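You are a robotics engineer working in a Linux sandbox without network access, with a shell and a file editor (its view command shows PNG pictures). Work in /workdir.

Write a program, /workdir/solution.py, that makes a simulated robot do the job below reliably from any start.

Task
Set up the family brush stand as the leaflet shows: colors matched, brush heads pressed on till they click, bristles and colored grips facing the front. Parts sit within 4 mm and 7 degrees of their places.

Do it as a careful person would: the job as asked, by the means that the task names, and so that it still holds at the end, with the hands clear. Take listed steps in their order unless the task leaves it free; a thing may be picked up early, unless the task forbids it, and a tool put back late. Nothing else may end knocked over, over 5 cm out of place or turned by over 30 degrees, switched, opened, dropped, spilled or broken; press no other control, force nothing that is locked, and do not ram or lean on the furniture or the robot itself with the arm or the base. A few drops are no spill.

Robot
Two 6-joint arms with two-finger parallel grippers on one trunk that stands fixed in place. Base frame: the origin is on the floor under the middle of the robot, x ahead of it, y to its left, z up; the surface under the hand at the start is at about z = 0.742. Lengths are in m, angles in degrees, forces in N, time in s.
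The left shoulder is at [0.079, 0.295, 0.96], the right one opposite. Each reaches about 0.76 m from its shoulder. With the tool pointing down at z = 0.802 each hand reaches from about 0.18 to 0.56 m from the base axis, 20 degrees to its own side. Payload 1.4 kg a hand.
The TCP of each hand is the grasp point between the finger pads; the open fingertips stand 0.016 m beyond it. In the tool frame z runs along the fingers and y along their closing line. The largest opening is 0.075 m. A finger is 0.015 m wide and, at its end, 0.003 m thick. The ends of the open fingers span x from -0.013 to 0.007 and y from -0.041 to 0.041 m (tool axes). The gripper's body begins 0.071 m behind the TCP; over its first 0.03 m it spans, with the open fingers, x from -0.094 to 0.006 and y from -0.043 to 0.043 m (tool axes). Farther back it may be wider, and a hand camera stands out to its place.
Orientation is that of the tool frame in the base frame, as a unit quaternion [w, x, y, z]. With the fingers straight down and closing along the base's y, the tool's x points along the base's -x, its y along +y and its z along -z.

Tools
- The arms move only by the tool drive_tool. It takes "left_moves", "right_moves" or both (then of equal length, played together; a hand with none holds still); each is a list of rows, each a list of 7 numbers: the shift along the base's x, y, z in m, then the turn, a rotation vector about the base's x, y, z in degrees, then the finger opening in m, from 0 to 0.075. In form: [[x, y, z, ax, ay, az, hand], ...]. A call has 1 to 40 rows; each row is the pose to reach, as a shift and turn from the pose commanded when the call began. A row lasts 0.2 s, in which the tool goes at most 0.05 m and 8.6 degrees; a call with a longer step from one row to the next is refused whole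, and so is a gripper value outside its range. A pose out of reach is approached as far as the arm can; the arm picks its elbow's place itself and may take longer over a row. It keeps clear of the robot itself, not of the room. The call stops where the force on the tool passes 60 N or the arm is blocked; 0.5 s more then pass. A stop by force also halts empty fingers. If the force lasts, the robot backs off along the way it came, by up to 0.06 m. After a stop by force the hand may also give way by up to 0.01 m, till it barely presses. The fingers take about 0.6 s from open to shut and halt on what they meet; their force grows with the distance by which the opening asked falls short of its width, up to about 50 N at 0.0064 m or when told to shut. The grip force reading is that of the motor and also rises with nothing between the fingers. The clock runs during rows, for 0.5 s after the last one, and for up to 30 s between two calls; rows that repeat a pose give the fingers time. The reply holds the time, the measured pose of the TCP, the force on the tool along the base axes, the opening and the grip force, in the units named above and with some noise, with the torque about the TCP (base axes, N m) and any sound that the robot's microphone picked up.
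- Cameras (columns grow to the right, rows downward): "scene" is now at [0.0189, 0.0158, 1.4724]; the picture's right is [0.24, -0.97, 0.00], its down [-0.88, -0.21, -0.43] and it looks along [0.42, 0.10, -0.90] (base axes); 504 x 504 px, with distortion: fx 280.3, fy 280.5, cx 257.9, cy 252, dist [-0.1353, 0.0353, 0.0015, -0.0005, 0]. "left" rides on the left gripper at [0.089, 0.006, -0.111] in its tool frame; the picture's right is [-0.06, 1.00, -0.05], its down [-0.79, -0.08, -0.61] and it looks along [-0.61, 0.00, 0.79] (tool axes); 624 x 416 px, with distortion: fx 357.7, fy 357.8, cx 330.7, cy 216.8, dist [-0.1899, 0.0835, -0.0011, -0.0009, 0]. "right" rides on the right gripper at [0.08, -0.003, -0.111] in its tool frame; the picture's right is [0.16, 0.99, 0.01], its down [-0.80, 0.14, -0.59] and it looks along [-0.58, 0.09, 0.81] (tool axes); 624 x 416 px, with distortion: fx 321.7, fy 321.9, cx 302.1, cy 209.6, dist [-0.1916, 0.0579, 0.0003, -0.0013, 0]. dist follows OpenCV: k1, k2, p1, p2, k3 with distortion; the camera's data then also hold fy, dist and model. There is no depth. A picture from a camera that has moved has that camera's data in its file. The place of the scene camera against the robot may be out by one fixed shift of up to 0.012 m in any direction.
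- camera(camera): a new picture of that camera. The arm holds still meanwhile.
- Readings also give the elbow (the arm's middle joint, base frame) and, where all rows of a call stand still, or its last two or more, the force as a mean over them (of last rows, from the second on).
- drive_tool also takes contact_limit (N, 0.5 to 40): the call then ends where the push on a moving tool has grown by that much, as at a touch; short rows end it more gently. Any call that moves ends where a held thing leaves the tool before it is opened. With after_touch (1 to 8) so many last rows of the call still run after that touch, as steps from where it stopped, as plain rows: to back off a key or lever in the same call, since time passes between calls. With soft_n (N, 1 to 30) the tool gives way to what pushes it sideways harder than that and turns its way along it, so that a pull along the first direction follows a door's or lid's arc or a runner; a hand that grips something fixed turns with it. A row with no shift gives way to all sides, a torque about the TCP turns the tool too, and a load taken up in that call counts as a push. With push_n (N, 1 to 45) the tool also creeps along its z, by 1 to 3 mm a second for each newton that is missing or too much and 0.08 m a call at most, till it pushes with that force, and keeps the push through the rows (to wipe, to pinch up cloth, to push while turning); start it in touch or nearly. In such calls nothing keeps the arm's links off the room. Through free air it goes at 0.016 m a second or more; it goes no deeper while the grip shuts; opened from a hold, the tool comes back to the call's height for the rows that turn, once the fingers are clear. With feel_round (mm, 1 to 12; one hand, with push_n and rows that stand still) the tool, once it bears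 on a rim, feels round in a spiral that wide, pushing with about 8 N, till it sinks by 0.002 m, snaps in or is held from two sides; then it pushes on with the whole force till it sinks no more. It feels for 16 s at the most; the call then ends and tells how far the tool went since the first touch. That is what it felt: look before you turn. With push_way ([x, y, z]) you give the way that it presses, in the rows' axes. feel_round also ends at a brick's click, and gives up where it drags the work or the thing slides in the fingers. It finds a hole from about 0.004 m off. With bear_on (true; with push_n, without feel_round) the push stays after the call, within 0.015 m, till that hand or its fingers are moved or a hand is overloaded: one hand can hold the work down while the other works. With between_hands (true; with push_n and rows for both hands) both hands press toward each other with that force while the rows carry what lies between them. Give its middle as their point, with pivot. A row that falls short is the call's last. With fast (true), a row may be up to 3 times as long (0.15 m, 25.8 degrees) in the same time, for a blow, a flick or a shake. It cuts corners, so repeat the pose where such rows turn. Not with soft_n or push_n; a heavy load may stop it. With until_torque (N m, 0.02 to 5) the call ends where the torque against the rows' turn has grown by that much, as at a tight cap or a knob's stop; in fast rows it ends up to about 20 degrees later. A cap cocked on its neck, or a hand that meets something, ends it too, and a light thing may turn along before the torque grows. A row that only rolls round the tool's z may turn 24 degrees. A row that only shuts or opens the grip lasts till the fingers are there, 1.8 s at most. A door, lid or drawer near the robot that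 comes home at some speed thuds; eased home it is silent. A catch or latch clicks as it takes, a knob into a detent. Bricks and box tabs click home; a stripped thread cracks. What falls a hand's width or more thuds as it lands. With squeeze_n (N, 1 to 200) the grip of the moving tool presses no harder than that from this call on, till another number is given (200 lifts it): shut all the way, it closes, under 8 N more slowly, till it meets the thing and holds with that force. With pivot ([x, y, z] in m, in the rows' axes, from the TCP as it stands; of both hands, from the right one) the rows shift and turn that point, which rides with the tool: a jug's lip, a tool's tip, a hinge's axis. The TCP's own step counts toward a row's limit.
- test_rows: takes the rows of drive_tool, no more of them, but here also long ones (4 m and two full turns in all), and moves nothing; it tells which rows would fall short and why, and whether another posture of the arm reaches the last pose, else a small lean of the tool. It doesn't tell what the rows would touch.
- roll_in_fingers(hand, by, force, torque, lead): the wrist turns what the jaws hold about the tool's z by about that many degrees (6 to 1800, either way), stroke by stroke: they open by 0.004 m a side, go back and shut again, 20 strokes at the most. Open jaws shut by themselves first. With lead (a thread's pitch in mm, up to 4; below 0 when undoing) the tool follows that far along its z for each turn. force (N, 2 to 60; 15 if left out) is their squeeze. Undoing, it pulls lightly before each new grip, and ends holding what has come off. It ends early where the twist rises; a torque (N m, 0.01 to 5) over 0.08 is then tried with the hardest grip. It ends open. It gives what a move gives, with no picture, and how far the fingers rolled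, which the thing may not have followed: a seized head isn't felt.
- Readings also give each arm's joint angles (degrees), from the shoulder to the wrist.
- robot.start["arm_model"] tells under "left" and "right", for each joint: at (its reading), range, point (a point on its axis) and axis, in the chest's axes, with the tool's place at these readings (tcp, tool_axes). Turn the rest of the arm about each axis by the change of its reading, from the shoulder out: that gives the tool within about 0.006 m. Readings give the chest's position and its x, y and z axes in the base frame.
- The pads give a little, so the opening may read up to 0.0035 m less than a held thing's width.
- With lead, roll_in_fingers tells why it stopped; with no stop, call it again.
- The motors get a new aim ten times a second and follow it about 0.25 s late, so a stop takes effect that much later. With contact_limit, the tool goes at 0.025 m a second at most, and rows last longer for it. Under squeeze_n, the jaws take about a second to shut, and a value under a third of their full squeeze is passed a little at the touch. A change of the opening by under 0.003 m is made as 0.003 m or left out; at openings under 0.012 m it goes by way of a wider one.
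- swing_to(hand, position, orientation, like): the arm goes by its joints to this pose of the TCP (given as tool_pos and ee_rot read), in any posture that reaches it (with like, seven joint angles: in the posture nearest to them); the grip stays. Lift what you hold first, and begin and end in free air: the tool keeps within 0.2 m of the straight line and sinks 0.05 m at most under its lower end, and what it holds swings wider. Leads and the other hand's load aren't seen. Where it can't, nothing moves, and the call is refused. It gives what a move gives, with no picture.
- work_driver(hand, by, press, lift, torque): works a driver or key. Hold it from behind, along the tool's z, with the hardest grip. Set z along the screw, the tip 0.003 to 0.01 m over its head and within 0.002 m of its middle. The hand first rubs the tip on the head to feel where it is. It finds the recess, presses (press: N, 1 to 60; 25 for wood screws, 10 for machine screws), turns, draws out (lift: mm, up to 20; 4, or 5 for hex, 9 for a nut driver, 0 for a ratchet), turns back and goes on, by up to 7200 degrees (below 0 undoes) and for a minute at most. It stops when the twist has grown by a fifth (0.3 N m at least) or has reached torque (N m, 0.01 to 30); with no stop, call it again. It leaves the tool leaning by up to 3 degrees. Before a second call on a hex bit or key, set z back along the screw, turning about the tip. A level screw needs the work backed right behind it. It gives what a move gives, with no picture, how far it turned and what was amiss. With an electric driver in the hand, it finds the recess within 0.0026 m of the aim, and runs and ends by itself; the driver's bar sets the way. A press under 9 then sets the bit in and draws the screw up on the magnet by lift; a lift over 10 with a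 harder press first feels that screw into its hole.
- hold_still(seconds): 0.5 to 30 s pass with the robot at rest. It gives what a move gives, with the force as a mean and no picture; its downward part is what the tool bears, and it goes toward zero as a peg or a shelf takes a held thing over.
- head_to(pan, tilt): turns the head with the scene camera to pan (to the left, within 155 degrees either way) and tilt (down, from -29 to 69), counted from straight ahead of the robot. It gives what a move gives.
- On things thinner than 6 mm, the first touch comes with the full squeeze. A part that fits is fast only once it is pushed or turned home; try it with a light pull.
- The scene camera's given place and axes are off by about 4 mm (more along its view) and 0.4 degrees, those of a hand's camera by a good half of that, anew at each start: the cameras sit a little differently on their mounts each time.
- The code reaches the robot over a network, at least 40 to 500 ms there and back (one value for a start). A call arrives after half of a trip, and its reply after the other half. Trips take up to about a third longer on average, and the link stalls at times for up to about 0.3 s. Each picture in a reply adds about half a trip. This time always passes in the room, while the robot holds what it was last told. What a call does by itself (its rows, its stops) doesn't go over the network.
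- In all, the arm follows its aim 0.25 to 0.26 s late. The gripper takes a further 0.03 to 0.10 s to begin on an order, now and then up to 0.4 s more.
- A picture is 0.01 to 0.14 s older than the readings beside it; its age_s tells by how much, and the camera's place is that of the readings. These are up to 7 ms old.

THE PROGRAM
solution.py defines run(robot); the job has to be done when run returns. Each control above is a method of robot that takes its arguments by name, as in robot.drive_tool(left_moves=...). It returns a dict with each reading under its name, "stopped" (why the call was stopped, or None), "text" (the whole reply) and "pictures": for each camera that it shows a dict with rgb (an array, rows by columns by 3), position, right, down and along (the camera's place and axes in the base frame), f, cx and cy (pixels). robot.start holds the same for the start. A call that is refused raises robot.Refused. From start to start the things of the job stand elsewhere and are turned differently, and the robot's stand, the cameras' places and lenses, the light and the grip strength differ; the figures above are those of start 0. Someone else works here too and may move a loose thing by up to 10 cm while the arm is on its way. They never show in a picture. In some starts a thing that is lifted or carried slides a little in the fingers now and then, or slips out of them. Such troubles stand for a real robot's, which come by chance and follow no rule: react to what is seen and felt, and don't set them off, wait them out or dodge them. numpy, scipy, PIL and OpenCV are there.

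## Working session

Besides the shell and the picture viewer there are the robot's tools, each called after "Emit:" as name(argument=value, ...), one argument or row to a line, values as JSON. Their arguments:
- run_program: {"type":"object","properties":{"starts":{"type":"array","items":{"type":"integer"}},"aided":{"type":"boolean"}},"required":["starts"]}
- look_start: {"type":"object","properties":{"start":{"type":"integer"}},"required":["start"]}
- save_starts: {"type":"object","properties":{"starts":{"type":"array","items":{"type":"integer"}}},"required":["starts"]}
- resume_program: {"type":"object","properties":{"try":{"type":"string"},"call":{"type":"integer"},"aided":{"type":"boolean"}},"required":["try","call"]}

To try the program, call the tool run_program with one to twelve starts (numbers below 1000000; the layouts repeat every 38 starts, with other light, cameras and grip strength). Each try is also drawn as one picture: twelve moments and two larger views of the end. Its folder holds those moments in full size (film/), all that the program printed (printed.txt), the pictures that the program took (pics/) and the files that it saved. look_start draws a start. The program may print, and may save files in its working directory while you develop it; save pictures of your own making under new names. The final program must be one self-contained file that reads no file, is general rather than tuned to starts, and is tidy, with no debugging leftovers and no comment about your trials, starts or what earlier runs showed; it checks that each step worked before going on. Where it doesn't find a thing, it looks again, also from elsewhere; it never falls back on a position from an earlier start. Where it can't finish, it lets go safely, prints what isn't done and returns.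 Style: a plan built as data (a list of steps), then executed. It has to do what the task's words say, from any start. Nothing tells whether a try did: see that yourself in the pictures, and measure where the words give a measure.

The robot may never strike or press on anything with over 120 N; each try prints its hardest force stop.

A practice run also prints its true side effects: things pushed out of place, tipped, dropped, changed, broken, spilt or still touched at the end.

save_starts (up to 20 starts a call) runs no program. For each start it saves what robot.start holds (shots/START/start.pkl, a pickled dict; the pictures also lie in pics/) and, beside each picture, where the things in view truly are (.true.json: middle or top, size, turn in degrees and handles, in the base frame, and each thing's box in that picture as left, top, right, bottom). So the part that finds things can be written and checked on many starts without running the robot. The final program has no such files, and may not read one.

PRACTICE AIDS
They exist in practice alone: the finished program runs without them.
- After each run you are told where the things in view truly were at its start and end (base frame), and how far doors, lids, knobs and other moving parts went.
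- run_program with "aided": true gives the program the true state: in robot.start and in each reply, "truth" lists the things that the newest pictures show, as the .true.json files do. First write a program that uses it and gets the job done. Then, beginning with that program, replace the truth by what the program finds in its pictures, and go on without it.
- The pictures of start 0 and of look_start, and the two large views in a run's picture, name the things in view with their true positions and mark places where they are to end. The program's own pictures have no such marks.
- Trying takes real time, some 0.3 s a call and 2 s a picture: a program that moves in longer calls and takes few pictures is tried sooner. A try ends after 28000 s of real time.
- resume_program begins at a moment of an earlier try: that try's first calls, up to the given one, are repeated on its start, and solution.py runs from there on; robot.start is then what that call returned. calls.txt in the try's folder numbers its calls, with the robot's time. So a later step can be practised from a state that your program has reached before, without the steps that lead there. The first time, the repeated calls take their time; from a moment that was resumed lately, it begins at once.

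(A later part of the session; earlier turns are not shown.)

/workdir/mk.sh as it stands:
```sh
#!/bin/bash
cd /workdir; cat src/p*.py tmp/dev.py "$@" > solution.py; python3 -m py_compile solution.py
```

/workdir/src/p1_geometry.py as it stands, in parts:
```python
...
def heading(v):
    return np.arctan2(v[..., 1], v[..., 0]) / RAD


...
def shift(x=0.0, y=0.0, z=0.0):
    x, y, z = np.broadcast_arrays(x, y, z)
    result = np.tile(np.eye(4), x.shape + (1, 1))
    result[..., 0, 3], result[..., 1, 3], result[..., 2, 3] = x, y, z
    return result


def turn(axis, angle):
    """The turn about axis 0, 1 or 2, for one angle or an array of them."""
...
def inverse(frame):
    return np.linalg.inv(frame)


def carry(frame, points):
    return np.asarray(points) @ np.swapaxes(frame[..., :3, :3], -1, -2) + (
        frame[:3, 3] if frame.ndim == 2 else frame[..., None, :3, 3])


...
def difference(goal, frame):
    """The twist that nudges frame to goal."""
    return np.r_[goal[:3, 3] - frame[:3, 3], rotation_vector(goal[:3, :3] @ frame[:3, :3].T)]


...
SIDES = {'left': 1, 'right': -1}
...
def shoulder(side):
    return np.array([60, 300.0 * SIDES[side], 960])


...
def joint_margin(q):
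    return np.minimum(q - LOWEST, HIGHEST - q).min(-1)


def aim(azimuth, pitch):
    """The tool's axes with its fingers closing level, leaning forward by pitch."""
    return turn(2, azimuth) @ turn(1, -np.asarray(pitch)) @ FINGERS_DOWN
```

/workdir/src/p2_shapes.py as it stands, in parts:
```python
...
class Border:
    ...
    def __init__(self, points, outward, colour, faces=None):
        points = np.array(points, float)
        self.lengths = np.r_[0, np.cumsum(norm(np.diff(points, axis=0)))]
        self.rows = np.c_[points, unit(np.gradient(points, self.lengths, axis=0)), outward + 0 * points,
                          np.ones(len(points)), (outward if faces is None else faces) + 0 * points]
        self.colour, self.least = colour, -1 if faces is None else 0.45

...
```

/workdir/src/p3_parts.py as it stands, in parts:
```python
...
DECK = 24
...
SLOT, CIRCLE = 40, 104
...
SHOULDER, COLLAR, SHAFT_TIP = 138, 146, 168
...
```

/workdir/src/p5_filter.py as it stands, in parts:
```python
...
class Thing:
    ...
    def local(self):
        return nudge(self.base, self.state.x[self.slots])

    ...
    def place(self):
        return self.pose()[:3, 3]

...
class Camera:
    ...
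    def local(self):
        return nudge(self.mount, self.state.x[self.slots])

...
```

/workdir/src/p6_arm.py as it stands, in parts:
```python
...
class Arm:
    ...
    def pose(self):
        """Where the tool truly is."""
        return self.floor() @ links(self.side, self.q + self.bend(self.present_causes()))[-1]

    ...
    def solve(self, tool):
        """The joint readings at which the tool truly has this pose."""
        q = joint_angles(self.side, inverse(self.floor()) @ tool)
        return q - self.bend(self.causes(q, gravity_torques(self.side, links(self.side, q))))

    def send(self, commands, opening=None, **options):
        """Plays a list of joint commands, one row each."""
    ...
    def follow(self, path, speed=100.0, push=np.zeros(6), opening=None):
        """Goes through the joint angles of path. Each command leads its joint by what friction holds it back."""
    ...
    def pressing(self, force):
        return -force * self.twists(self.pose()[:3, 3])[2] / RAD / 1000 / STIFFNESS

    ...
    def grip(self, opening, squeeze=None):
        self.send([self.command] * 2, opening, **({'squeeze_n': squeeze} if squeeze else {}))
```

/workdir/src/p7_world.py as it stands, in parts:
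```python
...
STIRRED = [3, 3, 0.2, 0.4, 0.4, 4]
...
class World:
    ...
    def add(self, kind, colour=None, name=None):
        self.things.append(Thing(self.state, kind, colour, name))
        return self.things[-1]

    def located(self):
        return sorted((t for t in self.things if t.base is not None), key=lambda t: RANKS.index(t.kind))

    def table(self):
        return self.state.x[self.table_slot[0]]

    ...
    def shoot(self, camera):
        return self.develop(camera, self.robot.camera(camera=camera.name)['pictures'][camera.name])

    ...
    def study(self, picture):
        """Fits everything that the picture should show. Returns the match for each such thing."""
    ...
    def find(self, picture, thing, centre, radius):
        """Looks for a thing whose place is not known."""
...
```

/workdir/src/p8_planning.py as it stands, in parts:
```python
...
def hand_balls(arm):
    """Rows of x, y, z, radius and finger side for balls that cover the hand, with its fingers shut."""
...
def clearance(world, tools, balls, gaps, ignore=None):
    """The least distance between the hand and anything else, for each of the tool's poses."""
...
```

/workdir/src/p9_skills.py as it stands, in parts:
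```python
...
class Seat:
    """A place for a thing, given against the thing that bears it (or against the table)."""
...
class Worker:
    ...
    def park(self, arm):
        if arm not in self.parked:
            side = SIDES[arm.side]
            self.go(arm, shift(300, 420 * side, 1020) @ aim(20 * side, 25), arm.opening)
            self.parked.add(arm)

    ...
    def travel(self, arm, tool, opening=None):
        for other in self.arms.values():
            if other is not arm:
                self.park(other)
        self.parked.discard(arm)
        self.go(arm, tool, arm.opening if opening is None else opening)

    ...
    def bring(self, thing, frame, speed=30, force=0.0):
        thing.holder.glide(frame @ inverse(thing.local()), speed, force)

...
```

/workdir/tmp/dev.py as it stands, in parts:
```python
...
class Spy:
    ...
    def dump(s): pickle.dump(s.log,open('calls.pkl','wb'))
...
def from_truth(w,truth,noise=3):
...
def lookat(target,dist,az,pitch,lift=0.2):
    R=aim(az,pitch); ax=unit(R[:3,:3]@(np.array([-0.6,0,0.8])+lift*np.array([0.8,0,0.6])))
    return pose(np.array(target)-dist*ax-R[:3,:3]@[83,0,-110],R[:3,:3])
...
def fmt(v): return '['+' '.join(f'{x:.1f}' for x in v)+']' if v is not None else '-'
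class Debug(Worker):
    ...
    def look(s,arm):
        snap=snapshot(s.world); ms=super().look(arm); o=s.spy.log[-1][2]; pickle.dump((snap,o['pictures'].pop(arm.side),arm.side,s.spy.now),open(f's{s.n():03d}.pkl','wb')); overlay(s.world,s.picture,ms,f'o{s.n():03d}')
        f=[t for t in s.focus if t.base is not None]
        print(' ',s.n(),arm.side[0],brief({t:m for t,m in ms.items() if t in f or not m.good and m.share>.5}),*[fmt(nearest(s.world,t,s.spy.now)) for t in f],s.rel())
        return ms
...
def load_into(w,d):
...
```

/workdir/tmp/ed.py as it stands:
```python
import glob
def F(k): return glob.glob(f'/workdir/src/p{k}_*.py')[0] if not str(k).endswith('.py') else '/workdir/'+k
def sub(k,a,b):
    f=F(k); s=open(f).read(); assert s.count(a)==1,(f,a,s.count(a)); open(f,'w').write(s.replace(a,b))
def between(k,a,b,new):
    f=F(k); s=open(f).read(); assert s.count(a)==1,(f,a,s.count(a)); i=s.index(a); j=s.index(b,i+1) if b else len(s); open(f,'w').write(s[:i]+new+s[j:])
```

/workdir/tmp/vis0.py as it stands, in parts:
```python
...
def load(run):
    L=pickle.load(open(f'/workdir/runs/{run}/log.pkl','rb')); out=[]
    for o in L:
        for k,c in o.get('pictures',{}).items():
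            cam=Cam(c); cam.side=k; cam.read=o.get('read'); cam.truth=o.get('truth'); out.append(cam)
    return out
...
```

```bash
cd /workdir && cat runs/019_start9/out.txt
```

```text
  1 r pinkhandle(206,0.60,1.17,4) head(70,0.80,0.73,0) [-0.8 -0.4 0.2 1.3] [-0.6 0.5 -0.0 -2.5] est[0.9 -0.5 16.2 0.1 0.1 -0.2] true[1.3 0.5 16.0 -4.0] tilt 1,0
off (-1, 0) False 12 [-1.0 -0.1 19.2 0.6 0.7 -0.3] | 16 4 [-0.3 -0.5 15.1] | 14 4 [-1.0 -0.0 15.1] | 12 4 [-0.3 1.0 14.1]
  26 r pinkhandle(207,0.59,1.25,1) head(71,0.85,0.73,0) [-1.2 0.5 -0.1 1.0] [-0.6 -0.5 -0.0 -2.5] est[-0.4 1.3 13.9 0.5 0.7 0.5] true[0.3 0.5 14.0 -3.0] tilt 1,0
off (-2, 0) True 9 [-2.1 0.2 18.5 0.6 0.9 0.4] | 16 4 [-2.0 0.2 14.7] | 14 1 [-2.0 0.1 14.7] | 12 4 [-0.6 0.8 14.2]
  45 r pinkhandle(203,0.61,1.24,2) head(72,0.76,0.72,0) [-0.4 0.4 -0.0 0.3] [0.4 -0.5 -0.0 -2.5] est[-0.7 1.3 14.0 0.5 1.0 0.8] true[0.3 0.5 14.0 -2.0] tilt 1,1
off (-3, 0) False 12 [-2.8 0.1 18.9 0.7 1.5 -0.4] | 16 2 [-3.0 0.1 15.6] | 14 4 [-2.9 -0.2 14.4] | 12 4 [-1.4 -0.1 14.4]
  68 r pinkhandle(215,0.62,1.25,2) head(72,0.86,0.73,0) [-0.5 0.6 0.2 0.3] [0.4 0.4 -0.0 -2.5] est[-0.8 0.5 14.3 0.1 0.9 0.8] true[0.3 0.5 14.0 -2.0] tilt 1,0
off (0, 0) False 12 [0.2 -0.2 19.1 0.4 -0.2 2.3] | 16 4 [-0.3 0.1 14.7] | 14 4 [0.9 -0.6 14.7] | 12 4 [2.0 1.2 14.2]
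  93 r pinkhandle(203,0.62,1.21,1) head(70,0.79,0.75,0) [-0.9 -0.0 -0.3 0.2] [-0.6 -0.6 -0.0 -2.5] est[0.8 1.8 13.8 0.5 -0.0 1.7] true[1.3 1.5 14.0 -1.0] tilt 1,1
off (1, 0) True 4 [0.9 -0.1 17.3 0.3 0.0 1.0] | 16 4 [0.3 0.2 17.3] | 14 4 [1.8 0.6 13.6] | 12 4 [2.5 -0.3 13.4] | 10 4 [4.6 -0.0 13.8]
  114 r pinkhandle!(203,0.33,0.70,15) pinkring!(100,0.22,0.30,2) head(71,0.86,0.77,0) [-0.3 -0.3 -0.5 0.2] [-2.6 0.5 -0.0 -2.5] est[4.4 0.6 13.6 0.0 -0.2 -0.3] true[2.3 1.5 14.0 -3.0] tilt 0,1
off (-1, 1) True 12 [-1.0 0.9 18.6 0.7 1.3 -0.8] | 16 4 [-1.1 1.2 17.8] | 14 4 [-0.8 2.0 13.6] | 12 4 [-1.2 2.0 13.7] | 10 4 [1.0 3.4 14.3]
  144 r pinkhandle(194,0.57,1.18,1) pinkring!(100,0.31,0.59,3) head(71,0.85,0.73,0) [-0.4 0.3 0.1 -0.1] [-0.6 -1.5 -0.0 -2.5] est[0.3 4.1 14.2 1.5 1.0 -0.6] true[0.3 2.5 14.0 -3.0] tilt 2,2
off (-1, 2) False 12 [-1.0 1.9 19.0 1.5 0.8 0.0] | 16 4 [-1.3 2.3 16.1] | 14 4 [-1.4 2.4 14.3] | 12 4 [-0.2 2.7 14.0]
  169 r pinkhandle(197,0.54,1.17,6) head(70,0.81,0.72,0) [0.1 0.0 -0.5 -0.5] [0.4 -1.5 -0.0 -2.5] est[-0.2 2.9 13.5 1.3 1.2 0.1] true[0.3 1.5 14.0 -2.0] tilt 2,1
off (-1, -1) False 12 [-1.5 -0.2 17.9 0.7 1.0 -0.7] | 16 4 [-1.8 -3.1 16.6] | 14 4 [0.6 -1.0 14.2] | 12 4 [-0.7 0.2 14.3]
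  194 r pinkhandle(203,0.62,1.20,4) head(71,0.85,0.72,0) [-0.6 -0.1 0.1 -0.8] [0.4 -0.5 -0.0 -2.5] est[-0.8 0.8 14.1 1.0 0.7 0.7] true[0.3 0.5 14.0 -1.0] tilt 1,0
off (-1, -2) False 12 [-1.0 -2.2 18.8 0.7 -0.1 1.8] | 16 4 [-0.3 -2.6 16.6] | 14 4 [-0.1 -1.0 13.8] | 12 4 [-0.1 -0.6 14.0] | 10 4 [0.8 0.7 13.6]
  223 r pinkhandle(200,0.63,1.23,1) head(72,0.76,0.73,0) [-0.7 0.2 -0.9 -1.1] [-0.5 -0.5 -0.0 -2.5] est[-0.1 1.1 13.2 1.4 -0.3 1.5] true[0.2 0.5 14.0 0.0] tilt 1,1
```

```bash
cd /workdir && cat > tmp/e10.py <<'E'
def run(robot):
    k=Debug(robot); w=k.world; load_into(w,pickle.load(open('/workdir/runs/017_start9/s053.pkl','rb'))[0]); k.parked={k.arms['left']}
    STIRRED[:]=[0]*6; a=k.arms['right']; t=a.held; h=[x for x in w.things if x.name=='pink handle'][0]; seat=k.seat=Seat(h,shift(0,0,COLLAR),22); k.focus=[t,h]
    for b in h.solids:
        if isinstance(b,Border): b.least=0.12
    def peek():
        x,P=w.state.x.copy(),w.state.P.copy(); k.look(a); w.state.x,w.state.P=x,P
    try:
        k.look(a); S=seat.pose(); a.grip(0,50)
        G=lambda z,an=0: shift(-1,0,z)@S@turn(2,an)
        k.bring(t,G(14),10); 
        for F in (2,4,6,8,10,12,14,16,18,20):
            a.send([a.solve(G(14)@inverse(t.local()))+a.bias+a.pressing(F)]*4); print('F',F,a.reply[a.side+'_force'],fmt(difference(t.pose(),S))); peek()
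            if difference(t.pose(),S)[2]<9: break
        z=difference(t.pose(),S)[2]; k.bring(t,G(6),10); peek()
        for an in (20,0):
            print('turn',an); k.bring(t,G(6,an),30); peek()
        for z in (9,12,17,6):
            print('z',z); k.bring(t,G(z),10); print(a.reply[a.side+'_force']); peek()
        for F in (4,8,12,16,20,24,28,32,36):
            z=difference(t.pose(),S)[2]
            a.send([a.solve(G(z)@inverse(t.local()))+a.bias+a.pressing(F)]*4); print('F',F,a.reply[a.side+'_force'],fmt(difference(t.pose(),S))); txt=a.reply['text']; peek()
            if 'heard' in txt: break
        k.bring(t,G(0),10); peek()
        for an in (20,0):
            print('turn',an); k.bring(t,G(0,an),30); peek()
        k.bring(t,G(6),10); peek(); k.bring(t,G(0),10); peek()
    finally: k.spy.dump()
E
./mk.sh tmp/e10.py
```

```text
(no output)
```

Emit:
resume_program(
  try="017_start9",
  call=171,
  aided=true,
)

```text
start 9: the program ran to its end; ended at 379 s after 57 calls; force stops 0; side effects: tb head is still touched; picture: runs/020_start9/film.png
truly, at the start (base frame, m): family brush stand middle [0.478, 0.051, 0.77], turned -9.0 degrees; pink toothbrush handle middle [0.505, 0.259, 0.837], turned 162.0 degrees; pink ring middle [0.457, -0.344, 0.753], turned 143.0 degrees; blue toothbrush handle middle [0.505, 0.319, 0.837], turned 41.0 degrees; blue ring middle [0.431, -0.169, 0.757], turned 94.0 degrees; green toothbrush handle middle [0.505, 0.379, 0.837], turned -46.0 degrees; green ring middle [0.364, -0.26, 0.757], turned -159.0 degrees; floss box middle [0.418, 0.39, 0.776], turned -110.0 degrees; gray drip saucer middle [0.339, -0.213, 0.761], turned -173.0 degrees; yellow rinsing cup middle [0.415, 0.27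, 0.793], turned 70.0 degrees; brush head middle [0.483, -0.155, 0.794], turned -96.0 degrees; brush head middle [0.477, -0.215, 0.794], turned -96.0 degrees; brush head middle [0.471, -0.276, 0.794], turned -45.0 degrees; handle tray middle [0.44, 0.319, 0.757], turned -90.0 degrees; brush head tray middle [0.414, -0.208, 0.761], turned -96.0 degrees
truly, at the end (base frame, m): family brush stand middle [0.478, 0.051, 0.77], turned -9.0 degrees; pink toothbrush handle middle [0.368, 0.068, 0.857], turned -8.0 degrees; pink ring middle [0.369, 0.068, 0.915], turned -160.0 degrees; blue toothbrush handle middle [0.505, 0.319, 0.837], turned 41.0 degrees; blue ring middle [0.431, -0.169, 0.757], turned 94.0 degrees; green toothbrush handle middle [0.505, 0.379, 0.837], turned -46.0 degrees; green ring middle [0.364, -0.26, 0.757], turned -159.0 degrees; floss box middle [0.418, 0.39, 0.776], turned -110.0 degrees; gray drip saucer middle [0.339, -0.213, 0.761], turned -173.0 degrees; yellow rinsing cup middle [0.415, 0.27, 0.793], turned 70.0 degrees; brush head middle [0.369, 0.067, 0.956], turned -12.0 degrees; brush head middle [0.477, -0.214, 0.794], turned -96.0 degrees; brush head middle [0.471, -0.275, 0.794], turned -45.0 degrees; handle tray middle [0.44, 0.319, 0.757], turned -90.0 degrees; brush head tray middle [0.413, -0.208, 0.761], turned -96.0 degrees; toothbrush leaflet middle [0.784, 0.054, 0.882], turned -91.0 degrees
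```

```bash
cd /workdir && cat runs/020_start9/out.txt | sed -E 's/ [a-z]+!?\([-0-9.,]+\)//g'
```

```text
  1 r [-0.8 -0.4 0.2 1.3] [-0.6 0.5 -0.0 -2.5] est[0.9 -0.5 16.2 0.1 0.1 -0.2] true[1.3 0.5 16.0 -4.0] tilt 1,0
F 2 [1.1, 0.5, 1.1] [2.4 -0.2 15.0 0.4 -0.3 -0.2]
  5 r [-1.1 0.4 -0.4 1.3] [-1.6 0.4 -0.1 -2.5] est[1.5 0.3 14.7 0.4 -0.3 -0.2] true[1.3 0.5 15.0 -4.0] tilt 0,1
F 4 [-0.5, 0.5, 2.9] [1.3 -1.0 14.3 0.1 -0.2 -0.2]
  7 r [-0.6 0.6 -0.4 1.3] [-0.6 0.5 -0.1 -2.5] est[1.0 -0.5 14.7 0.2 -0.1 -0.2] true[1.3 -0.5 15.0 -4.0] tilt 0,0
F 6 [0.7, 0.5, 4.3] [1.0 -1.9 13.5 -0.2 0.0 -0.2]
  9 r [-0.9 0.3 0.3 1.2] [-0.6 0.5 -0.0 -2.5] est[0.8 -0.8 14.3 0.1 0.0 -0.3] true[1.3 -0.5 14.0 -4.0] tilt 1,0
F 8 [1.1, 0.0, 5.6] [-0.2 -1.9 13.0 -0.3 0.1 -0.1]
  11 r [-0.2 1.1 0.1 1.2] [-0.6 0.4 -0.0 -2.5] est[0.5 -1.0 14.1 -0.1 0.1 -0.2] true[0.3 -1.5 14.0 -4.0] tilt 1,0
F 10 [0.8, 0.1, 6.0] [-0.2 -3.5 12.4 -0.6 0.2 -0.2]
  13 r [-0.6 0.2 0.2 1.3] [0.4 1.5 0.0 -2.5] est[0.1 -1.9 14.2 -0.3 0.3 -0.2] true[1.3 -0.5 14.0 -4.0] tilt 1,1
F 12 [0.7, -0.9, 8.6] [-0.6 -3.7 11.5 -0.7 0.3 -0.2]
  15 r [-0.7 0.3 0.6 1.3] [0.4 1.5 -0.0 -2.5] est[0.1 -1.8 13.6 -0.3 0.3 -0.2] true[1.3 -0.5 13.0 -4.0] tilt 1,1
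F 14 [0.1, 1.2, 10.0] [-3.4 -7.4 4.4 -1.6 1.1 -0.3]
  17 r [-0.6 -0.4 -0.2 1.3] [1.4 3.4 0.0 -2.5] est[-2.8 -5.5 5.8 -1.2 1.1 -0.2] true[-0.7 -1.5 6.0 -4.0] tilt 2,2
  19 r [-1.0 0.0 0.5 1.2] [-0.6 1.4 0.0 -2.5] est[-0.3 -2.0 6.4 -0.4 0.4 -0.3] true[0.3 -0.5 6.0 -4.0] tilt 1,1
turn 20
  21 r [-0.0 -0.2 0.5 0.4] [1.4 1.5 -0.0 -22.5] est[-1.8 -2.2 6.5 0.0 -0.0 19.9] true[-0.2 -0.5 6.0 -3.0] tilt 0,1
turn 0
  23 r [-0.4 0.6 0.0 0.3] [-1.6 1.5 -0.0 -3.5] est[2.3 -1.5 6.1 0.2 0.0 -0.2] true[1.3 -0.5 6.0 -4.0] tilt 0,1
z 9
[-0.1, -1.3, -1.4]
  25 r [-1.1 1.2 0.2 0.9] [-1.5 1.4 -0.1 -2.5] est[0.4 -0.9 6.3 -0.1 -0.3 -0.6] true[0.3 -0.5 6.0 -4.0] tilt 0,1
z 12
[-0.4, -1.7, -1.9]
  27 r [-1.0 -0.2 -0.8 1.0] [0.4 2.4 -3.0 -2.5] est[-0.4 -3.3 8.2 -0.5 0.1 -0.5] true[1.3 -0.5 6.0 -4.0] tilt 1,1
z 17
[0.0, -0.9, -3.2]
  29 r [-0.7 -0.3 -0.2 1.0] [-0.5 2.4 -9.0 -2.5] est[-0.0 -3.4 15.8 -0.5 0.3 -0.6] true[0.3 -0.5 7.0 -4.0] tilt 1,1
z 6
[0.9, 1.5, 1.1]
  31 r [-1.3 0.7 0.5 0.9] [-0.6 1.4 -0.1 -2.5] est[0.3 -1.3 6.6 -0.3 -0.2 -0.6] true[1.3 -0.5 6.0 -4.0] tilt 1,1
F 4 [0.6, 0.1, 2.5] [1.7 -2.8 6.3 -0.2 -0.1 -0.4]
  33 r [-1.2 0.9 0.4 1.0] [-0.6 1.4 -0.0 -2.5] est[0.4 -1.2 6.5 -0.3 -0.3 -0.6] true[1.3 -0.5 6.0 -4.0] tilt 1,1
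F 8 [-0.2, -0.1, 5.7] [2.2 -4.1 5.6 -0.4 0.1 -0.4]
  35 r [-1.3 0.8 0.5 0.1] [-0.6 1.4 -0.1 -2.5] est[0.3 -1.3 6.6 -0.2 -0.1 -0.4] true[1.3 -0.5 6.0 -3.0] tilt 1,1
F 12 [0.5, 1.0, 10.2] [0.9 -3.8 4.7 -0.5 0.3 -0.3]
  37 r [-0.6 1.0 0.4 0.2] [-0.6 1.4 -0.0 -2.5] est[0.0 -1.1 6.4 -0.2 0.1 -0.3] true[0.3 -0.5 6.0 -3.0] tilt 1,0
F 16 [-0.2, -0.4, 14.1] [-0.1 -4.6 3.8 -0.8 0.4 -0.3]
  39 r [-0.8 1.0 0.5 0.2] [-0.6 1.4 -0.0 -2.5] est[-0.2 -1.1 6.5 -0.2 0.2 -0.3] true[0.3 -0.5 6.0 -3.0] tilt 1,0
F 20 [0.0, 0.4, 19.4] [-1.0 -5.2 1.1 -1.0 0.5 -0.3]
  41 r [-0.6 0.4 0.4 0.2] [-0.5 1.4 -0.0 -2.5] est[0.0 -0.6 5.5 -0.0 0.1 -0.3] true[0.3 0.5 5.0 -3.0] tilt 1,0
F 24 [-0.9, -1.5, 22.9] [-1.5 -7.0 -0.8 -1.3 0.7 -0.2]
  43 r [-1.5 -2.6 -2.9 0.4] [-0.6 1.4 -0.0 -2.5] est[-0.8 -3.6 2.1 -0.7 0.3 -0.1] true[0.3 0.5 5.0 -3.0] tilt 1,0
F 28 [-0.1, 0.1, 26.3] [-1.1 -6.3 -6.6 -1.5 0.9 -0.2]
  45 r [-2.8 -5.2 -10.2 0.3] [-0.6 0.5 -0.0 -2.5] est[-1.1 -5.3 -6.2 -1.3 0.8 -0.2] true[1.3 0.5 4.0 -3.0] tilt 0,1
   ## 46 heard: snap
F 32 [-0.3, -0.6, 31.6] [-1.4 -7.4 -12.3 -1.6 0.8 -0.3]
  47 r [-3.3 -6.3 -12.1 0.2] [-0.6 0.5 -0.0 -2.5] est[-1.6 -6.4 -12.1 -1.5 0.9 -0.3] true[1.3 0.5 0.0 -3.0] tilt 0,0
  49 r [-0.6 0.4 -0.9 0.2] [-0.6 1.5 -1.0 -3.5] est[0.0 -0.7 0.1 0.4 -0.1 -0.2] true[0.3 0.5 0.0 -4.0] tilt 1,1
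turn 20
  51 r [-0.7 0.1 0.3 0.1] [0.7 0.7 -0.1 -23.5] est[-1.7 -0.0 0.4 -0.3 -0.3 19.7] true[-0.2 0.5 0.0 -4.0] tilt 1,1
turn 0
  53 r [-1.5 0.5 -0.5 0.4] [-1.5 0.4 -0.1 -3.5] est[1.1 0.4 -0.5 0.1 -0.0 -0.1] true[1.3 0.5 0.0 -4.0] tilt 1,1
  55 r [-1.4 0.5 -0.4 0.4] [-0.6 1.4 -0.1 -3.5] est[0.3 -0.6 -0.3 -0.1 0.1 -0.1] true[1.3 0.5 0.0 -4.0] tilt 1,1
  57 r [-1.6 0.1 -0.2 0.3] [-0.6 1.4 -0.0 -3.5] est[0.1 -1.0 -0.2 0.0 -0.0 -0.2] true[1.3 0.5 0.0 -4.0] tilt 1,1
```

```bash
cd /workdir && cat runs/014_start7/out.txt | cut -c1-200 | sed -n 8,62p; ls runs/014_start7 | tr '\n' ' '; cat tmp/resid.py
```

```text
  23 r  
grasp floss left pitch 15 z 39 q [-23.2 47.1 86.7 32.1 85.3 -17.1]
  26 l floss(112,0.97,1.45,11) [1.6 2.1 7.4 0.3] 
  28 l floss(126,0.91,1.48,2) [0.9 2.1 7.7 0.2] 
  30 l floss(131,0.88,1.48,1) [0.8 2.0 7.8 0.2] 
  gap 43.7 in hand [0.2 -0.0 -0.3 0.1 -0.1 -0.0]
  33 l floss(84,0.94,1.35,2) [-0.0 2.0 7.6 0.3] 
  35 l floss(88,0.97,1.69,6) [0.1 2.0 7.5 0.5] 
set_down floss
  37 l stand(379,0.74,1.38,6) floss(90,0.93,1.65,0) [-0.6 0.1 2.8 0.3] [0.1 -0.3 2.7 0.1] est[2.1 1.2 18.1 -0.1 0.4 0.2] true[2.8 0.8 18.0 0.0] tilt 2,0
  39 l stand(390,0.77,1.34,0) floss(90,0.92,1.62,0) [0.4 -0.3 2.9 0.1] [0.1 -0.3 2.8 0.1] est[2.1 0.9 13.1 -0.2 -0.2 0.0] true[1.8 0.8 13.0 0.0] tilt 3,0
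  48 l stand(401,0.78,1.24,1) floss(90,0.93,1.67,0) [-0.2 -0.6 2.8 0.5] [0.1 -0.4 2.8 0.1] est[-0.4 0.6 13.0 -0.4 0.4 0.4] true[-0.2 0.8 13.0 0.0] tilt 2,0
  55 l stand(404,0.80,1.20,1) floss(90,0.92,1.67,0) [-0.7 -0.1 2.8 0.1] [0.1 -0.4 2.8 0.1] est[0.1 0.2 13.1 -0.5 0.3 -1.0] true[0.8 -0.2 13.0 -1.0] tilt 3,0
  57 l stand(424,0.75,1.30,0) floss(54,0.93,1.54,0) [0.3 -0.6 3.3 0.3] [0.1 -0.4 2.8 0.1] est[-0.0 0.7 4.4 -0.0 0.2 0.3] true[-0.2 0.8 4.0 0.0] tilt 2,0
  59 l stand(432,0.78,1.35,1) floss(48,0.92,1.52,0) [0.2 -0.6 3.1 0.3] [0.1 -0.4 2.8 0.1] est[-0.1 0.7 0.3 -0.1 0.2 0.2] true[-0.2 0.8 0.0 0.0] tilt 2,0
  63 l stand(499,0.84,1.46,1) floss(80,0.93,1.65,1) [-0.7 0.3 3.4 -0.1] [0.1 -0.4 2.7 0.1] est[0.0 0.5 0.6 -0.0 0.7 -0.2] true[0.8 -0.2 0.0 0.0] tilt 0,0
grasp saucer left pitch 30 z 19 q [63.9 62.0 64.1 23.5 89.9 2.5]
  65 l saucer(263,0.76,1.22,17) [0.2 -1.0 2.7 0.0] 
  67 l saucer(296,0.71,1.07,5) [0.3 -1.1 2.8 0.0] 
  69 l pinkring!(60,0.67,1.01,1) greenring!(53,0.62,0.92,0) saucer(319,0.61,0.99,3) [0.3 -1.1 2.9 0.0] 
  gap 55.4 in hand [-0.8 -0.3 -0.5 -0.5 0.8 -0.1]
  73 l pinkring!(61,0.67,0.96,2) greenring!(53,0.68,0.88,0) saucer(242,0.63,1.07,0) [0.7 -0.3 3.2 0.0] 
  75 l saucer(241,0.66,1.02,1) [-0.1 0.6 3.2 0.0] 
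set_down saucer
  77 l stand(342,0.73,1.00,9) pinkring!(34,0.56,0.71,1) greenring!(34,0.62,0.87,1) saucer(241,0.67,0.91,0) [-0.9 0.4 3.5 0.0] [0.3 -0.4 2.0 0.0] est[-1.7 -0.1 18.5 0.1 0.4 0.3] true[-0.6 -0.9 17.0 -0.
  79 l stand(321,0.70,0.96,4) pinkring!(34,0.47,0.57,0) greenring!(34,0.56,0.86,1) saucer(242,0.70,0.95,1) [-1.6 0.2 3.7 0.0] [0.4 -0.3 1.9 0.1] est[-1.6 -0.2 5.8 0.0 -0.1 -0.0] true[0.4 -0.9 4.0 -0.5
  83 l stand(311,0.69,0.85,3) pinkring!(34,0.44,0.69,1) greenring!(34,0.56,0.91,2) saucer(243,0.66,0.94,1) [-2.3 0.6 2.9 0.0] [0.5 -0.3 1.8 0.1] est[-0.3 0.1 6.1 -0.0 -0.4 1.2] true[2.4 -0.9 5.0 0.5] 
  85 l stand(314,0.70,0.93,23) pinkring!(34,0.41,0.57,0) greenring!(34,0.62,0.81,1) saucer(243,0.62,0.88,1) [-1.2 0.9 2.7 0.0] [-0.4 0.8 1.8 0.1] est[0.6 -0.6 3.9 -0.6 -0.3 -0.0] true[1.4 -0.9 3.0 -0.
  87 l stand(315,0.71,0.95,19) pinkring!(34,0.44,0.56,2) greenring!(34,0.59,0.96,1) saucer(242,0.63,0.91,1) [-1.9 1.4 3.8 0.0] [-1.2 1.8 1.7 0.2] est[0.8 -1.0 4.0 -0.5 -0.3 -0.0] true[1.4 -0.9 2.0 -0.
  91 l stand(285,0.72,1.22,5) pinkring!(34,0.53,0.56,3) saucer(271,0.67,1.06,8) [-2.1 0.7 3.6 0.0] [-1.1 1.8 1.7 0.2] est[-0.6 -0.6 1.8 -0.1 0.2 -0.0] true[0.4 0.1 0.0 -0.5] tilt 0,0
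grasp cup left pitch 15 z 71 q [-4.5 2.4 145.7 17.1 90.5 2.9]
  93 l cup(179,0.87,1.12,2) [-0.1 0.9 1.8 0.0] 
  95 l cup(207,0.84,1.09,3) [-0.2 0.9 1.9 0.0] 
  97 l cup(224,0.75,1.07,2) [-0.3 0.9 2.0 0.0] 
  gap 53.0 in hand [0.5 0.5 0.8 -0.2 0.2 0.1]
  102 l cup(161,0.83,0.88,1) [-1.1 1.0 2.4 0.0] 
  104 l cup(161,0.86,1.02,0) [-0.8 0.9 1.9 0.0] 
set_down cup
  106 l cup(160,0.78,1.23,1) saucer(161,0.44,0.79,2) [0.5 -1.9 1.5 0.0] [-2.0 0.7 3.4 0.0] est[3.5 -0.6 27.1 -0.2 -0.4 0.5] true[1.0 2.0 29.0 1.5] tilt 0,0
  108 l cup(160,0.78,1.20,1) pinkring!(34,0.68,1.05,0) saucer(174,0.53,0.92,11) [0.7 -2.0 1.0 0.0] [-8.1 2.8 6.2 0.0] est[8.8 -1.9 11.7 2.1 0.5 1.0] true[0.0 3.0 17.0 1.5] tilt 0,0
  117 l cup(160,0.79,1.21,0) saucer(163,0.55,0.91,7) [-0.6 -1.9 2.2 0.0] [-8.6 2.9 6.7 0.0] est[0.0 -0.9 13.5 2.0 2.3 3.8] true[-8.0 4.0 18.0 3.5] tilt 2,0
  126 l cup(160,0.78,1.22,0) pinkring!(34,0.68,1.12,1) saucer(169,0.66,1.00,22) [-0.5 -2.0 2.2 0.0] [-10.8 6.6 12.9 0.0] est[2.4 -3.6 7.3 0.1 1.5 1.3] true[-8.0 5.0 18.0 0.5] tilt 2,0
  132 l cup(147,0.79,1.14,0) pinkring!(34,0.68,1.00,0) saucer!(169,0.40,0.92,2) [-0.3 -1.6 1.2 0.0] [-10.8 6.6 12.9 0.0] est[0.6 -0.2 2.3 0.0 0.2 -0.0] true[-10.0 8.0 14.0 -0.5] tilt 0,0
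  134 l cup(138,0.79,1.18,1) pinkring!(34,0.59,0.95,1) saucer(169,0.57,0.91,1) [0.4 -1.0 1.7 0.0] [-12.1 8.3 12.7 0.0] est[1.4 -1.3 1.0 -0.7 -0.5 -1.5] true[-11.0 8.0 12.0 -0.5] tilt 0,1
  138 l cup!(181,0.29,0.24,3) saucer(139,0.47,1.05,1) [66.9 127.8 44.2 0.0] [-10.9 7.4 12.6 0.0] est[0.8 0.5 0.6 -1.1 0.7 -1.0] true[-77.0 -120.0 -31.0 -62.5] tilt 87,0
grasp pink handle left pitch 30 z 103 q [-7.9 29.2 100.1 49.1 119.3 85.8]
  140 l pinkhandle(161,0.89,1.51,5) [0.1 2.2 2.4 1.5] 
  142 l pinkhandle(182,0.90,1.41,1) [-0.0 1.5 2.2 1.7] 
  144 l pinkhandle(186,0.92,1.42,1) [-0.2 1.8 2.1 1.6] 
  gap 26.9 in hand [-1.0 0.8 0.3 -0.5 -0.6 0.0]
  148 l pinkhandle(172,0.84,1.37,0) [0.6 0.6 2.0 1.8] 
  150 l pinkhandle(169,0.85,1.47,2) [-1.7 1.4 2.4 1.6] 
set_down pink handle
  152 l stand(136,0.65,1.59,3) pinkhandle(226,0.85,1.34,3) [2.0 -1.4 1.4 1.1] [1.4 -1.9 0.0 0.3] est[1.2 4.5 32.2 0.0 -0.7 6.8] true[0.6 4.7 31.0 6.0] tilt 0,0
  154 l stand(188,0.58,1.39,6) pinkhandle(227,0.83,1.33,0) [0.3 -1.1 1.6 1.7] [1.3 -1.7 0.0 0.3] est[-2.3 2.7 20.4 0.5 0.3 0.3] true[-1.4 2.7 19.0 -1.0] tilt 1,0
calls.pkl calls.txt film film.png o008.jpg o010.jpg o012.jpg o014.jpg o017.jpg o019.jpg o021.jpg o023.jpg o026.jpg o028.jpg o030.jpg o033.jpg o035.jpg o037.jpg o039.jpg o048.jpg o055.jpg o057.jpg o059.jpg o063.jpg o065.jpg o067.jpg o069.jpg o073.jpg o075.jpg o077.jpg o079.jpg o083.jpg o085.jpg o087.jpg o091.jpg o093.jpg o095.jpg o097.jpg o102.jpg o104.jpg o106.jpg o108.jpg o117.jpg o126.jpg o132.jpg o134.jpg o138.jpg o140.jpg o142.jpg o144.jpg o148.jpg o150.jpg o152.jpg o154.jpg o161.jpg o168.jpg o170.jpg o172.jpg o176.jpg o178.jpg o180.jpg o182.jpg o186.jpg o188.jpg o190.jpg o192.jpg o198.jpg o200.jpg o202.jpg o206.jpg o208.jpg o210.jpg o212.jpg o215.jpg o217.jpg o219.jpg o221.jpg o223.jpg o225.jpg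 o227.jpg o231.jpg o233.jpg o235.jpg o237.jpg out.txt pics printed.txt solution.py from replay import *
import collections
R=collections.defaultdict(list); C=collections.defaultdict(list)
for f in sys.argv[1:]:
    for n,w,p in replay(f+'/calls.pkl'):
        ms=w.study(p)
        for t,m in ms.items():
            if not hasattr(m,'outline') or m.score<0.6: continue
            o=m.outline; px,nn,sl=o.lay(m.view); off,ok=p.edges(px,nn,2); eye=inverse(m.view)[:3,3]; d=norm(eye)
            for col in set(o.colours)-{''}:
                k=o.colours==col
                if k.sum()>8 and (p.camera.arm or t.kind in('tray','cup','stand')): C[t.kind,col].append(np.median(sample(p.smooth,px[k]-nn[k]*(2.5 if t.kind!='tray' else 6)),0))
            if d>380 or not p.camera.arm: continue
            for r,e,k in zip(o.rows,off,ok):
                q=r[:3].copy(); tag=''
                if t.kind=='stand':
                    c=min([-112,-60,-8,40,104],key=lambda x:abs(x-q[0])-(12 if x==104 else 0)); tag={40:'slot',104:'circ'}.get(c,'sock'); q[0]-=c
                    if abs(q[1])>36 or abs(r[0])>138: tag='body'
                side=r[6:8]@unit(eye[:2]-r[:2])/max(norm(r[6:8]),1e-6); side='flank' if abs(r[5])>.5 else 'near' if side>.4 else 'far' if side<-.4 else 'side'
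                rad=round(float(norm(q[:2])),1) if side!='flank' and tag not in('slot','body') and t.kind!='floss' else 0
                z=round(float(q[2]),1) if side!='flank' else int(q[2]//25*25)
                if t.kind=='head' and q[2]>60: tag,rad,z,side='brush',0,round(float(q[1])/4)*4,''
                R[t.kind,tag,z,rad,side].append((e*d/p.focal[0],k))
    print(f,' '.join(f"{t.name.replace(' ','')}:{norm(difference(t.pose(),true_pose(t.true))[:2]):.1f}" for t in w.things))
for k in sorted(R):
    a=np.array(R[k]); e=a[a[:,1]>0,0]
    if len(a)>70 and len(e)>5 and (abs(np.median(e))>.2 or a[:,1].mean()<.8 or np.ptp(np.percentile(e,[25,75]))>.8): print(k,len(a),f'found {a[:,1].mean():.2f}',np.percentile(e,[25,50,75]))
for k in sorted(C):
    h=cv2.cvtColor(np.array(C[k],np.float32)[None]/255,cv2.COLOR_RGB2HSV)[0]; h[:,0]=np.where(h[:,0]>290,h[:,0]-360,h[:,0]); print(k[0],k[1],len(h),*np.percentile(h,[3,50,97],axis=0).T)
```

```bash
cd /workdir && python3 - <<'E'
import sys; sys.path.insert(0,'tmp')
from ed import *
sub(2,"-1 if faces is None else 0.45","-1 if faces is None else 0.12")
E
cat > tmp/e11.py <<'E'
def run(robot):
    k=Debug(robot); w=k.world; w.surveying=False; STIRRED[:]=[0]*6
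    try:
        for a in k.arms.values(): a.follow([a.solve(pose([310,330*SIDES[a.side],1010])@aim(0,25))],200); k.park(a)
        k.spy.head_to(pan=3,tilt=58); p=w.shoot(w.overview); from_truth(w,k.spy.now); w.study(p); st=w.located()[0]; w.find(p,w.add('leaflet'),np.array([680.,80]),230)
        by=lambda kind:[t for t in w.things if t.kind==kind]
        for s,a in w.arms.items():
            c=st.place(); tr=[t for t in w.things if t.kind=='tray' and (t.pose()[1,3]>50)==(s=='left')][0].place()
            for tgt,d,daz,pitch in ((c,380,20,25),(tr,380,0,10),(tr,370,35,20),(tr,370,-35,20)):
                for more in (0,10,20):
                    T=lookat(tgt,d,heading(tgt-shoulder(s))+daz,pitch+more); T[2,3]=max(T[2,3],w.table()+215)
                    if joint_margin(a.solve(T))>3: k.travel(a,T); k.look(a); break
            targets=[(st,[CIRCLE-20,0,DECK])]+([(by('cup')[0],[0,0,50])]+[(t,[0,0,80]) for t in by('handle')] if s=='left' else [(by('saucer')[0],[0,0,5])]+[(t,[0,0,50]) for t in by('head')])
            for t,o in targets:
                k.focus=[t]; tgt=carry(t.pose(),o)
                for daz,pitch in ((-40,25),(0,50),(0,10),(40,35)):
                    for d in (160,180,200,220,250):
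                        T=lookat(tgt,d,heading(tgt-shoulder(s))+daz,pitch,0.3)
                        if joint_margin(a.solve(T))>2 and clearance(w,T[None],hand_balls(a),75)[0]>15:
                            try: k.travel(a,T,75); k.look(a); break
                            except Trouble: pass
    finally: k.spy.dump()
E
./mk.sh tmp/e11.py
```

```text
(no output)
```

Emit:
run_program(
  starts=[11,20],
  aided=true,
)

```text
start 11: the program ran to its end; ended at 182 s after 95 calls; force stops 0; side effects: none; picture: runs/021_start11/film.png
truly, at the start (base frame, m): family brush stand middle [0.413, 0.082, 0.77], turned -71.0 degrees; pink toothbrush handle middle [0.383, 0.293, 0.837], turned 179.0 degrees; pink ring middle [0.285, -0.357, 0.753], turned 120.0 degrees; blue toothbrush handle middle [0.384, 0.353, 0.837], turned 111.0 degrees; blue ring middle [0.377, -0.302, 0.757], turned 40.0 degrees; green toothbrush handle middle [0.384, 0.413, 0.837], turned 113.0 degrees; green ring middle [0.378, -0.15, 0.757], turned 150.0 degrees; floss box middle [0.261, 0.395, 0.776], turned -125.0 degrees; gray drip saucer middle [0.307, -0.25, 0.76], turned -86.0 degrees; yellow rinsing cup middle [0.256, 0.318, 0.793], turned -117.0 degrees; brush head middle [0.421, -0.167, 0.794], turned -89.0 degrees; brush head middle [0.422, -0.227, 0.794], turned -89.0 degrees; brush head middle [0.444, -0.28, 0.79], turned -89.0 degrees; brush head tray middle [0.358, -0.229, 0.761], turned -89.0 degrees; handle tray middle [0.319, 0.354, 0.757], turned -91.0 degrees; toothbrush leaflet middle [0.711, 0.093, 0.881], turned -90.0 degrees
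truly, at the end (base frame, m): family brush stand middle [0.413, 0.082, 0.77], turned -71.0 degrees; pink toothbrush handle middle [0.383, 0.293, 0.837], turned 179.0 degrees; pink ring middle [0.285, -0.357, 0.753], turned 120.0 degrees; blue toothbrush handle middle [0.384, 0.353, 0.837], turned 111.0 degrees; green toothbrush handle middle [0.384, 0.413, 0.837], turned 113.0 degrees; green ring middle [0.378, -0.15, 0.757], turned 150.0 degrees; floss box middle [0.261, 0.395, 0.776], turned -125.0 degrees; gray drip saucer middle [0.307, -0.25, 0.76], turned -86.0 degrees; yellow rinsing cup middle [0.256, 0.318, 0.793], turned -117.0 degrees; brush head middle [0.421, -0.167, 0.794], turned -89.0 degrees; brush head middle [0.422, -0.227, 0.794], turned -89.0 degrees; brush head middle [0.444, -0.28, 0.79], turned -89.0 degrees; brush head tray middle [0.358, -0.229, 0.761], turned -89.0 degrees; handle tray middle [0.319, 0.354, 0.757], turned -91.0 degrees; blue pajama top middle [0.529, 0.599, 0.778], its own corners (two of the hem, then the upper outer ends) [[0.553, 0.609, 0.761], [0.53, 0.617, 0.75], [0.464, 0.683, 0.75], [0.562, 0.5, 0.764]], the middle of its top edge [0.479, 0.577, 0.75], 22% lying open

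start 20: the program ran to its end; ended at 176 s after 93 calls; force stops 0; side effects: none; picture: runs/021_start20/film.png
truly, at the start (base frame, m): family brush stand middle [0.5, 0.098, 0.761], turned 149.0 degrees; pink toothbrush handle middle [0.524, 0.353, 0.828], turned -162.0 degrees; pink ring middle [0.493, -0.223, 0.748], turned 64.0 degrees; blue toothbrush handle middle [0.527, 0.413, 0.828], turned 143.0 degrees; blue ring middle [0.508, -0.273, 0.748], turned -145.0 degrees; green toothbrush handle middle [0.522, 0.293, 0.828], turned -94.0 degrees; green ring middle [0.471, -0.172, 0.748], turned 4.0 degrees; floss box middle [0.456, 0.389, 0.767], turned 2.0 degrees; gray drip saucer middle [0.432, -0.287, 0.751], turned -98.0 degrees; yellow rinsing cup middle [0.406, 0.316, 0.784], turned 64.0 degrees; brush head middle [0.514, -0.159, 0.78], turned -88.0 degrees; brush head middle [0.544, -0.206, 0.784], turned -115.0 degrees; brush head middle [0.547, -0.283, 0.78], turned -98.0 degrees; handle tray middle [0.46, 0.356, 0.748], turned -93.0 degrees; brush head tray middle [0.481, -0.214, 0.752], turned -84.0 degrees
truly, at the end (base frame, m): family brush stand middle [0.5, 0.098, 0.761], turned 149.0 degrees; pink toothbrush handle middle [0.524, 0.353, 0.828], turned -162.0 degrees; pink ring middle [0.493, -0.223, 0.748], turned 64.0 degrees; blue toothbrush handle middle [0.527, 0.413, 0.828], turned 143.0 degrees; blue ring middle [0.508, -0.273, 0.748], turned -145.0 degrees; green toothbrush handle middle [0.522, 0.293, 0.828], turned -94.0 degrees; green ring middle [0.471, -0.172, 0.748], turned 4.0 degrees; floss box middle [0.456, 0.389, 0.767], turned 2.0 degrees; gray drip saucer middle [0.432, -0.287,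 0.751], turned -98.0 degrees; yellow rinsing cup middle [0.406, 0.316, 0.784], turned 64.0 degrees; brush head middle [0.514, -0.159, 0.78], turned -88.0 degrees; brush head middle [0.544, -0.206, 0.784], turned -115.0 degrees; brush head middle [0.547, -0.283, 0.78], turned -98.0 degrees; brush head tray middle [0.481, -0.214, 0.752], turned -84.0 degrees; handle tray middle [0.46, 0.356, 0.748], turned -93.0 degrees; toothbrush leaflet middle [0.812, 0.056, 0.872], turned -93.0 degrees
```

```bash
cd /workdir && cat runs/021_start*/out.txt | cut -c1-150
```

```text
  8 l  
  10 l  
  12 l  
  14 l  
  16 l stand(560,0.62,1.10,1) bluering!(21,0.52,1.03,0) [-0.2 -0.1 1.6 0.2] 
  18 l stand(749,0.52,1.15,4) greenring!(58,0.78,0.96,2) [-0.4 -0.2 1.2 0.2] 
  20 l stand(456,0.64,1.01,5) [-0.4 -0.1 1.0 0.2] 
  22 l stand(677,0.62,1.23,2) [-0.4 -0.1 1.0 0.2] 
  24 l cup(189,0.86,1.15,2) [-0.5 0.4 1.2 0.0] 
  26 l cup(209,0.86,1.15,8) [-0.6 0.6 1.2 0.0] 
  28 l cup(186,0.79,1.26,3) [-0.7 0.6 1.3 0.0] 
  30 l pinkhandle(222,0.75,1.26,2) [-0.3 0.5 1.1 -0.2] 
  32 l pinkhandle(223,0.86,1.50,2) [-0.2 0.4 1.1 -0.1] 
  34 l pinkhandle(227,0.73,1.01,1) [-0.2 0.4 1.1 -0.2] 
  36 l bluehandle(197,0.76,0.90,2) [0.0 0.7 1.1 2.3] 
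  38 l bluehandle(177,0.66,1.18,1) [0.1 0.7 1.1 2.4] 
  40 l bluehandle(181,0.83,1.33,1) [0.0 0.7 1.1 2.3] 
  42 l greenhandle(188,0.73,1.36,0) [0.7 1.0 1.1 0.1] 
  44 l greenhandle(168,0.54,1.00,1) [0.7 1.0 1.1 0.1] 
  46 l greenhandle(225,0.74,1.27,1) [0.6 0.9 1.1 0.2] 
  48 l greenhandle(199,0.78,1.38,2) [0.6 0.9 1.1 0.2] 
  51 r  [0.6 1.0 0.7 0.2] 
  53 r  [0.5 1.2 0.8 0.2] 
  55 r  [0.5 1.3 0.5 0.2] 
  57 r  [0.6 1.3 0.7 0.2] 
  59 r stand(649,0.63,1.17,1) [-0.3 0.3 1.1 0.2] 
  61 r stand(672,0.69,1.25,1) [-0.4 0.4 1.2 0.2] 
  63 r stand(662,0.78,1.31,1) [-0.4 0.4 1.2 0.2] 
  65 r stand(517,0.70,1.14,1) [-0.4 0.4 1.2 0.1] 
  67 r saucer(306,0.73,1.21,15) [-0.5 -0.7 1.7 0.0] 
  69 r saucer(303,0.86,1.32,8) [-0.4 -0.8 1.8 0.0] 
  71 r saucer(309,0.90,1.07,5) [-0.4 -0.7 1.9 0.0] 
  73 r head(111,0.86,1.48,0) [-0.1 -0.9 1.6 0.3] 
  75 r head(101,0.74,1.15,3) [-0.1 -1.0 1.6 0.4] 
  77 r head(103,0.85,1.44,1) [-0.1 -1.0 1.6 0.4] 
  79 r head(109,0.89,1.32,1) [-0.1 -1.0 1.6 0.5] 
  81 r head(114,0.87,1.46,3) [-0.2 -1.2 1.6 0.7] 
  83 r head(99,0.68,1.25,1) [-0.2 -1.2 1.6 0.7] 
  85 r head(102,0.87,1.40,2) [-0.1 -1.3 1.6 0.8] 
  87 r head(113,0.88,1.47,1) [-0.2 -1.3 1.6 0.8] 
  89 r head(110,0.80,1.45,3) [0.2 -1.1 1.6 -0.4] 
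  91 r head(95,0.69,1.20,1) [0.1 -1.1 1.6 -0.4] 
  93 r head(100,0.88,1.42,0) [0.1 -1.1 1.6 -0.3] 
  95 r head(106,0.89,1.29,1) [0.1 -1.1 1.6 -0.3] 
  8 l  
  10 l  
  12 l  
  14 l  
  16 l stand(525,0.73,1.32,2) [-0.1 0.1 0.2 -0.5] 
  18 l stand(609,0.78,1.35,1) [-0.2 -0.2 -0.3 -0.5] 
  20 l stand(621,0.78,1.38,1) [-0.2 -0.2 -0.4 -0.5] 
  22 l stand(657,0.68,1.41,1) [-0.1 -0.0 -0.3 -0.5] 
  24 l cup(208,0.70,1.28,3) [0.5 1.0 -0.2 0.0] 
  26 l cup(225,0.78,1.23,8) [0.5 0.9 0.2 0.0] 
  28 l cup(204,0.91,1.31,7) [0.3 1.0 0.1 0.0] 
  30 l cup(217,0.84,1.29,1) [0.3 1.0 0.1 0.0] 
  32 l pinkhandle(197,0.84,1.49,0) [0.9 0.9 -0.1 0.9] 
  34 l pinkhandle(221,0.83,1.41,1) [0.9 0.9 -0.1 0.9] 
  36 l pinkhandle!(230,0.83,1.49,51) bluehandle!(174,0.18,0.21,14) [0.9 0.9 -0.2 0.9] 
  38 l bluehandle(224,0.82,1.11,2) [0.8 1.2 -0.2 0.7] 
  40 l bluehandle(221,0.78,0.78,1) [0.8 1.2 -0.2 0.7] 
  42 l greenhandle(281,0.54,1.26,7) [0.2 0.4 -0.2 0.1] 
  44 l greenhandle(248,0.71,1.49,2) [0.1 0.5 -0.3 0.2] 
  46 l greenhandle(254,0.89,1.49,2) [0.1 0.5 -0.3 0.5] 
  49 r greenhandle(112,0.76,1.22,1) [0.1 0.5 0.1 0.5] 
  51 r  [-0.0 0.4 -0.0 0.5] 
  53 r  [0.1 0.2 -0.2 0.5] 
  55 r  [0.1 0.2 -0.2 0.5] 
  57 r stand(531,0.79,1.42,1) [-0.0 -0.7 -0.3 -0.5] 
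  59 r stand(619,0.69,1.21,1) [-0.0 -0.6 -0.2 -0.5] 
  61 r stand(571,0.59,1.23,1) [0.0 -0.6 -0.2 -0.5] 
  63 r saucer(310,0.84,1.00,8) [0.7 -0.7 0.3 0.0] 
  65 r saucer(315,0.83,0.89,12) [0.7 -0.7 0.5 0.0] 
  67 r saucer(301,0.88,0.92,2) [0.7 -0.7 0.5 0.0] 
  69 r saucer(309,0.91,0.92,5) [0.7 -0.6 0.6 0.0] 
  71 r head(106,0.89,1.44,8) [0.3 -0.6 0.2 0.5] 
  73 r head(111,0.87,1.21,2) [0.2 -0.5 0.2 0.6] 
  75 r head(95,0.86,1.37,3) [0.3 -0.5 0.2 0.7] 
  77 r head(130,0.98,1.38,2) [0.3 -0.5 0.2 0.8] 
  79 r head(116,0.89,1.44,2) [0.0 -0.8 0.3 -0.6] 
  81 r head(117,0.79,1.18,1) [0.0 -0.8 0.2 -0.4] 
  83 r head(96,0.85,1.37,0) [0.0 -0.8 0.2 -0.5] 
  85 r head(128,0.84,1.40,0) [0.0 -0.8 0.2 -0.4] 
  87 r head(108,0.83,1.53,2) [-0.3 -0.6 0.2 0.3] 
  89 r head(114,0.84,1.31,1) [-0.3 -0.6 0.2 0.3] 
  91 r head(100,0.93,1.38,0) [-0.3 -0.6 0.2 0.3] 
  93 r head(128,0.93,1.29,0) [-0.3 -0.6 0.2 0.3] 
```

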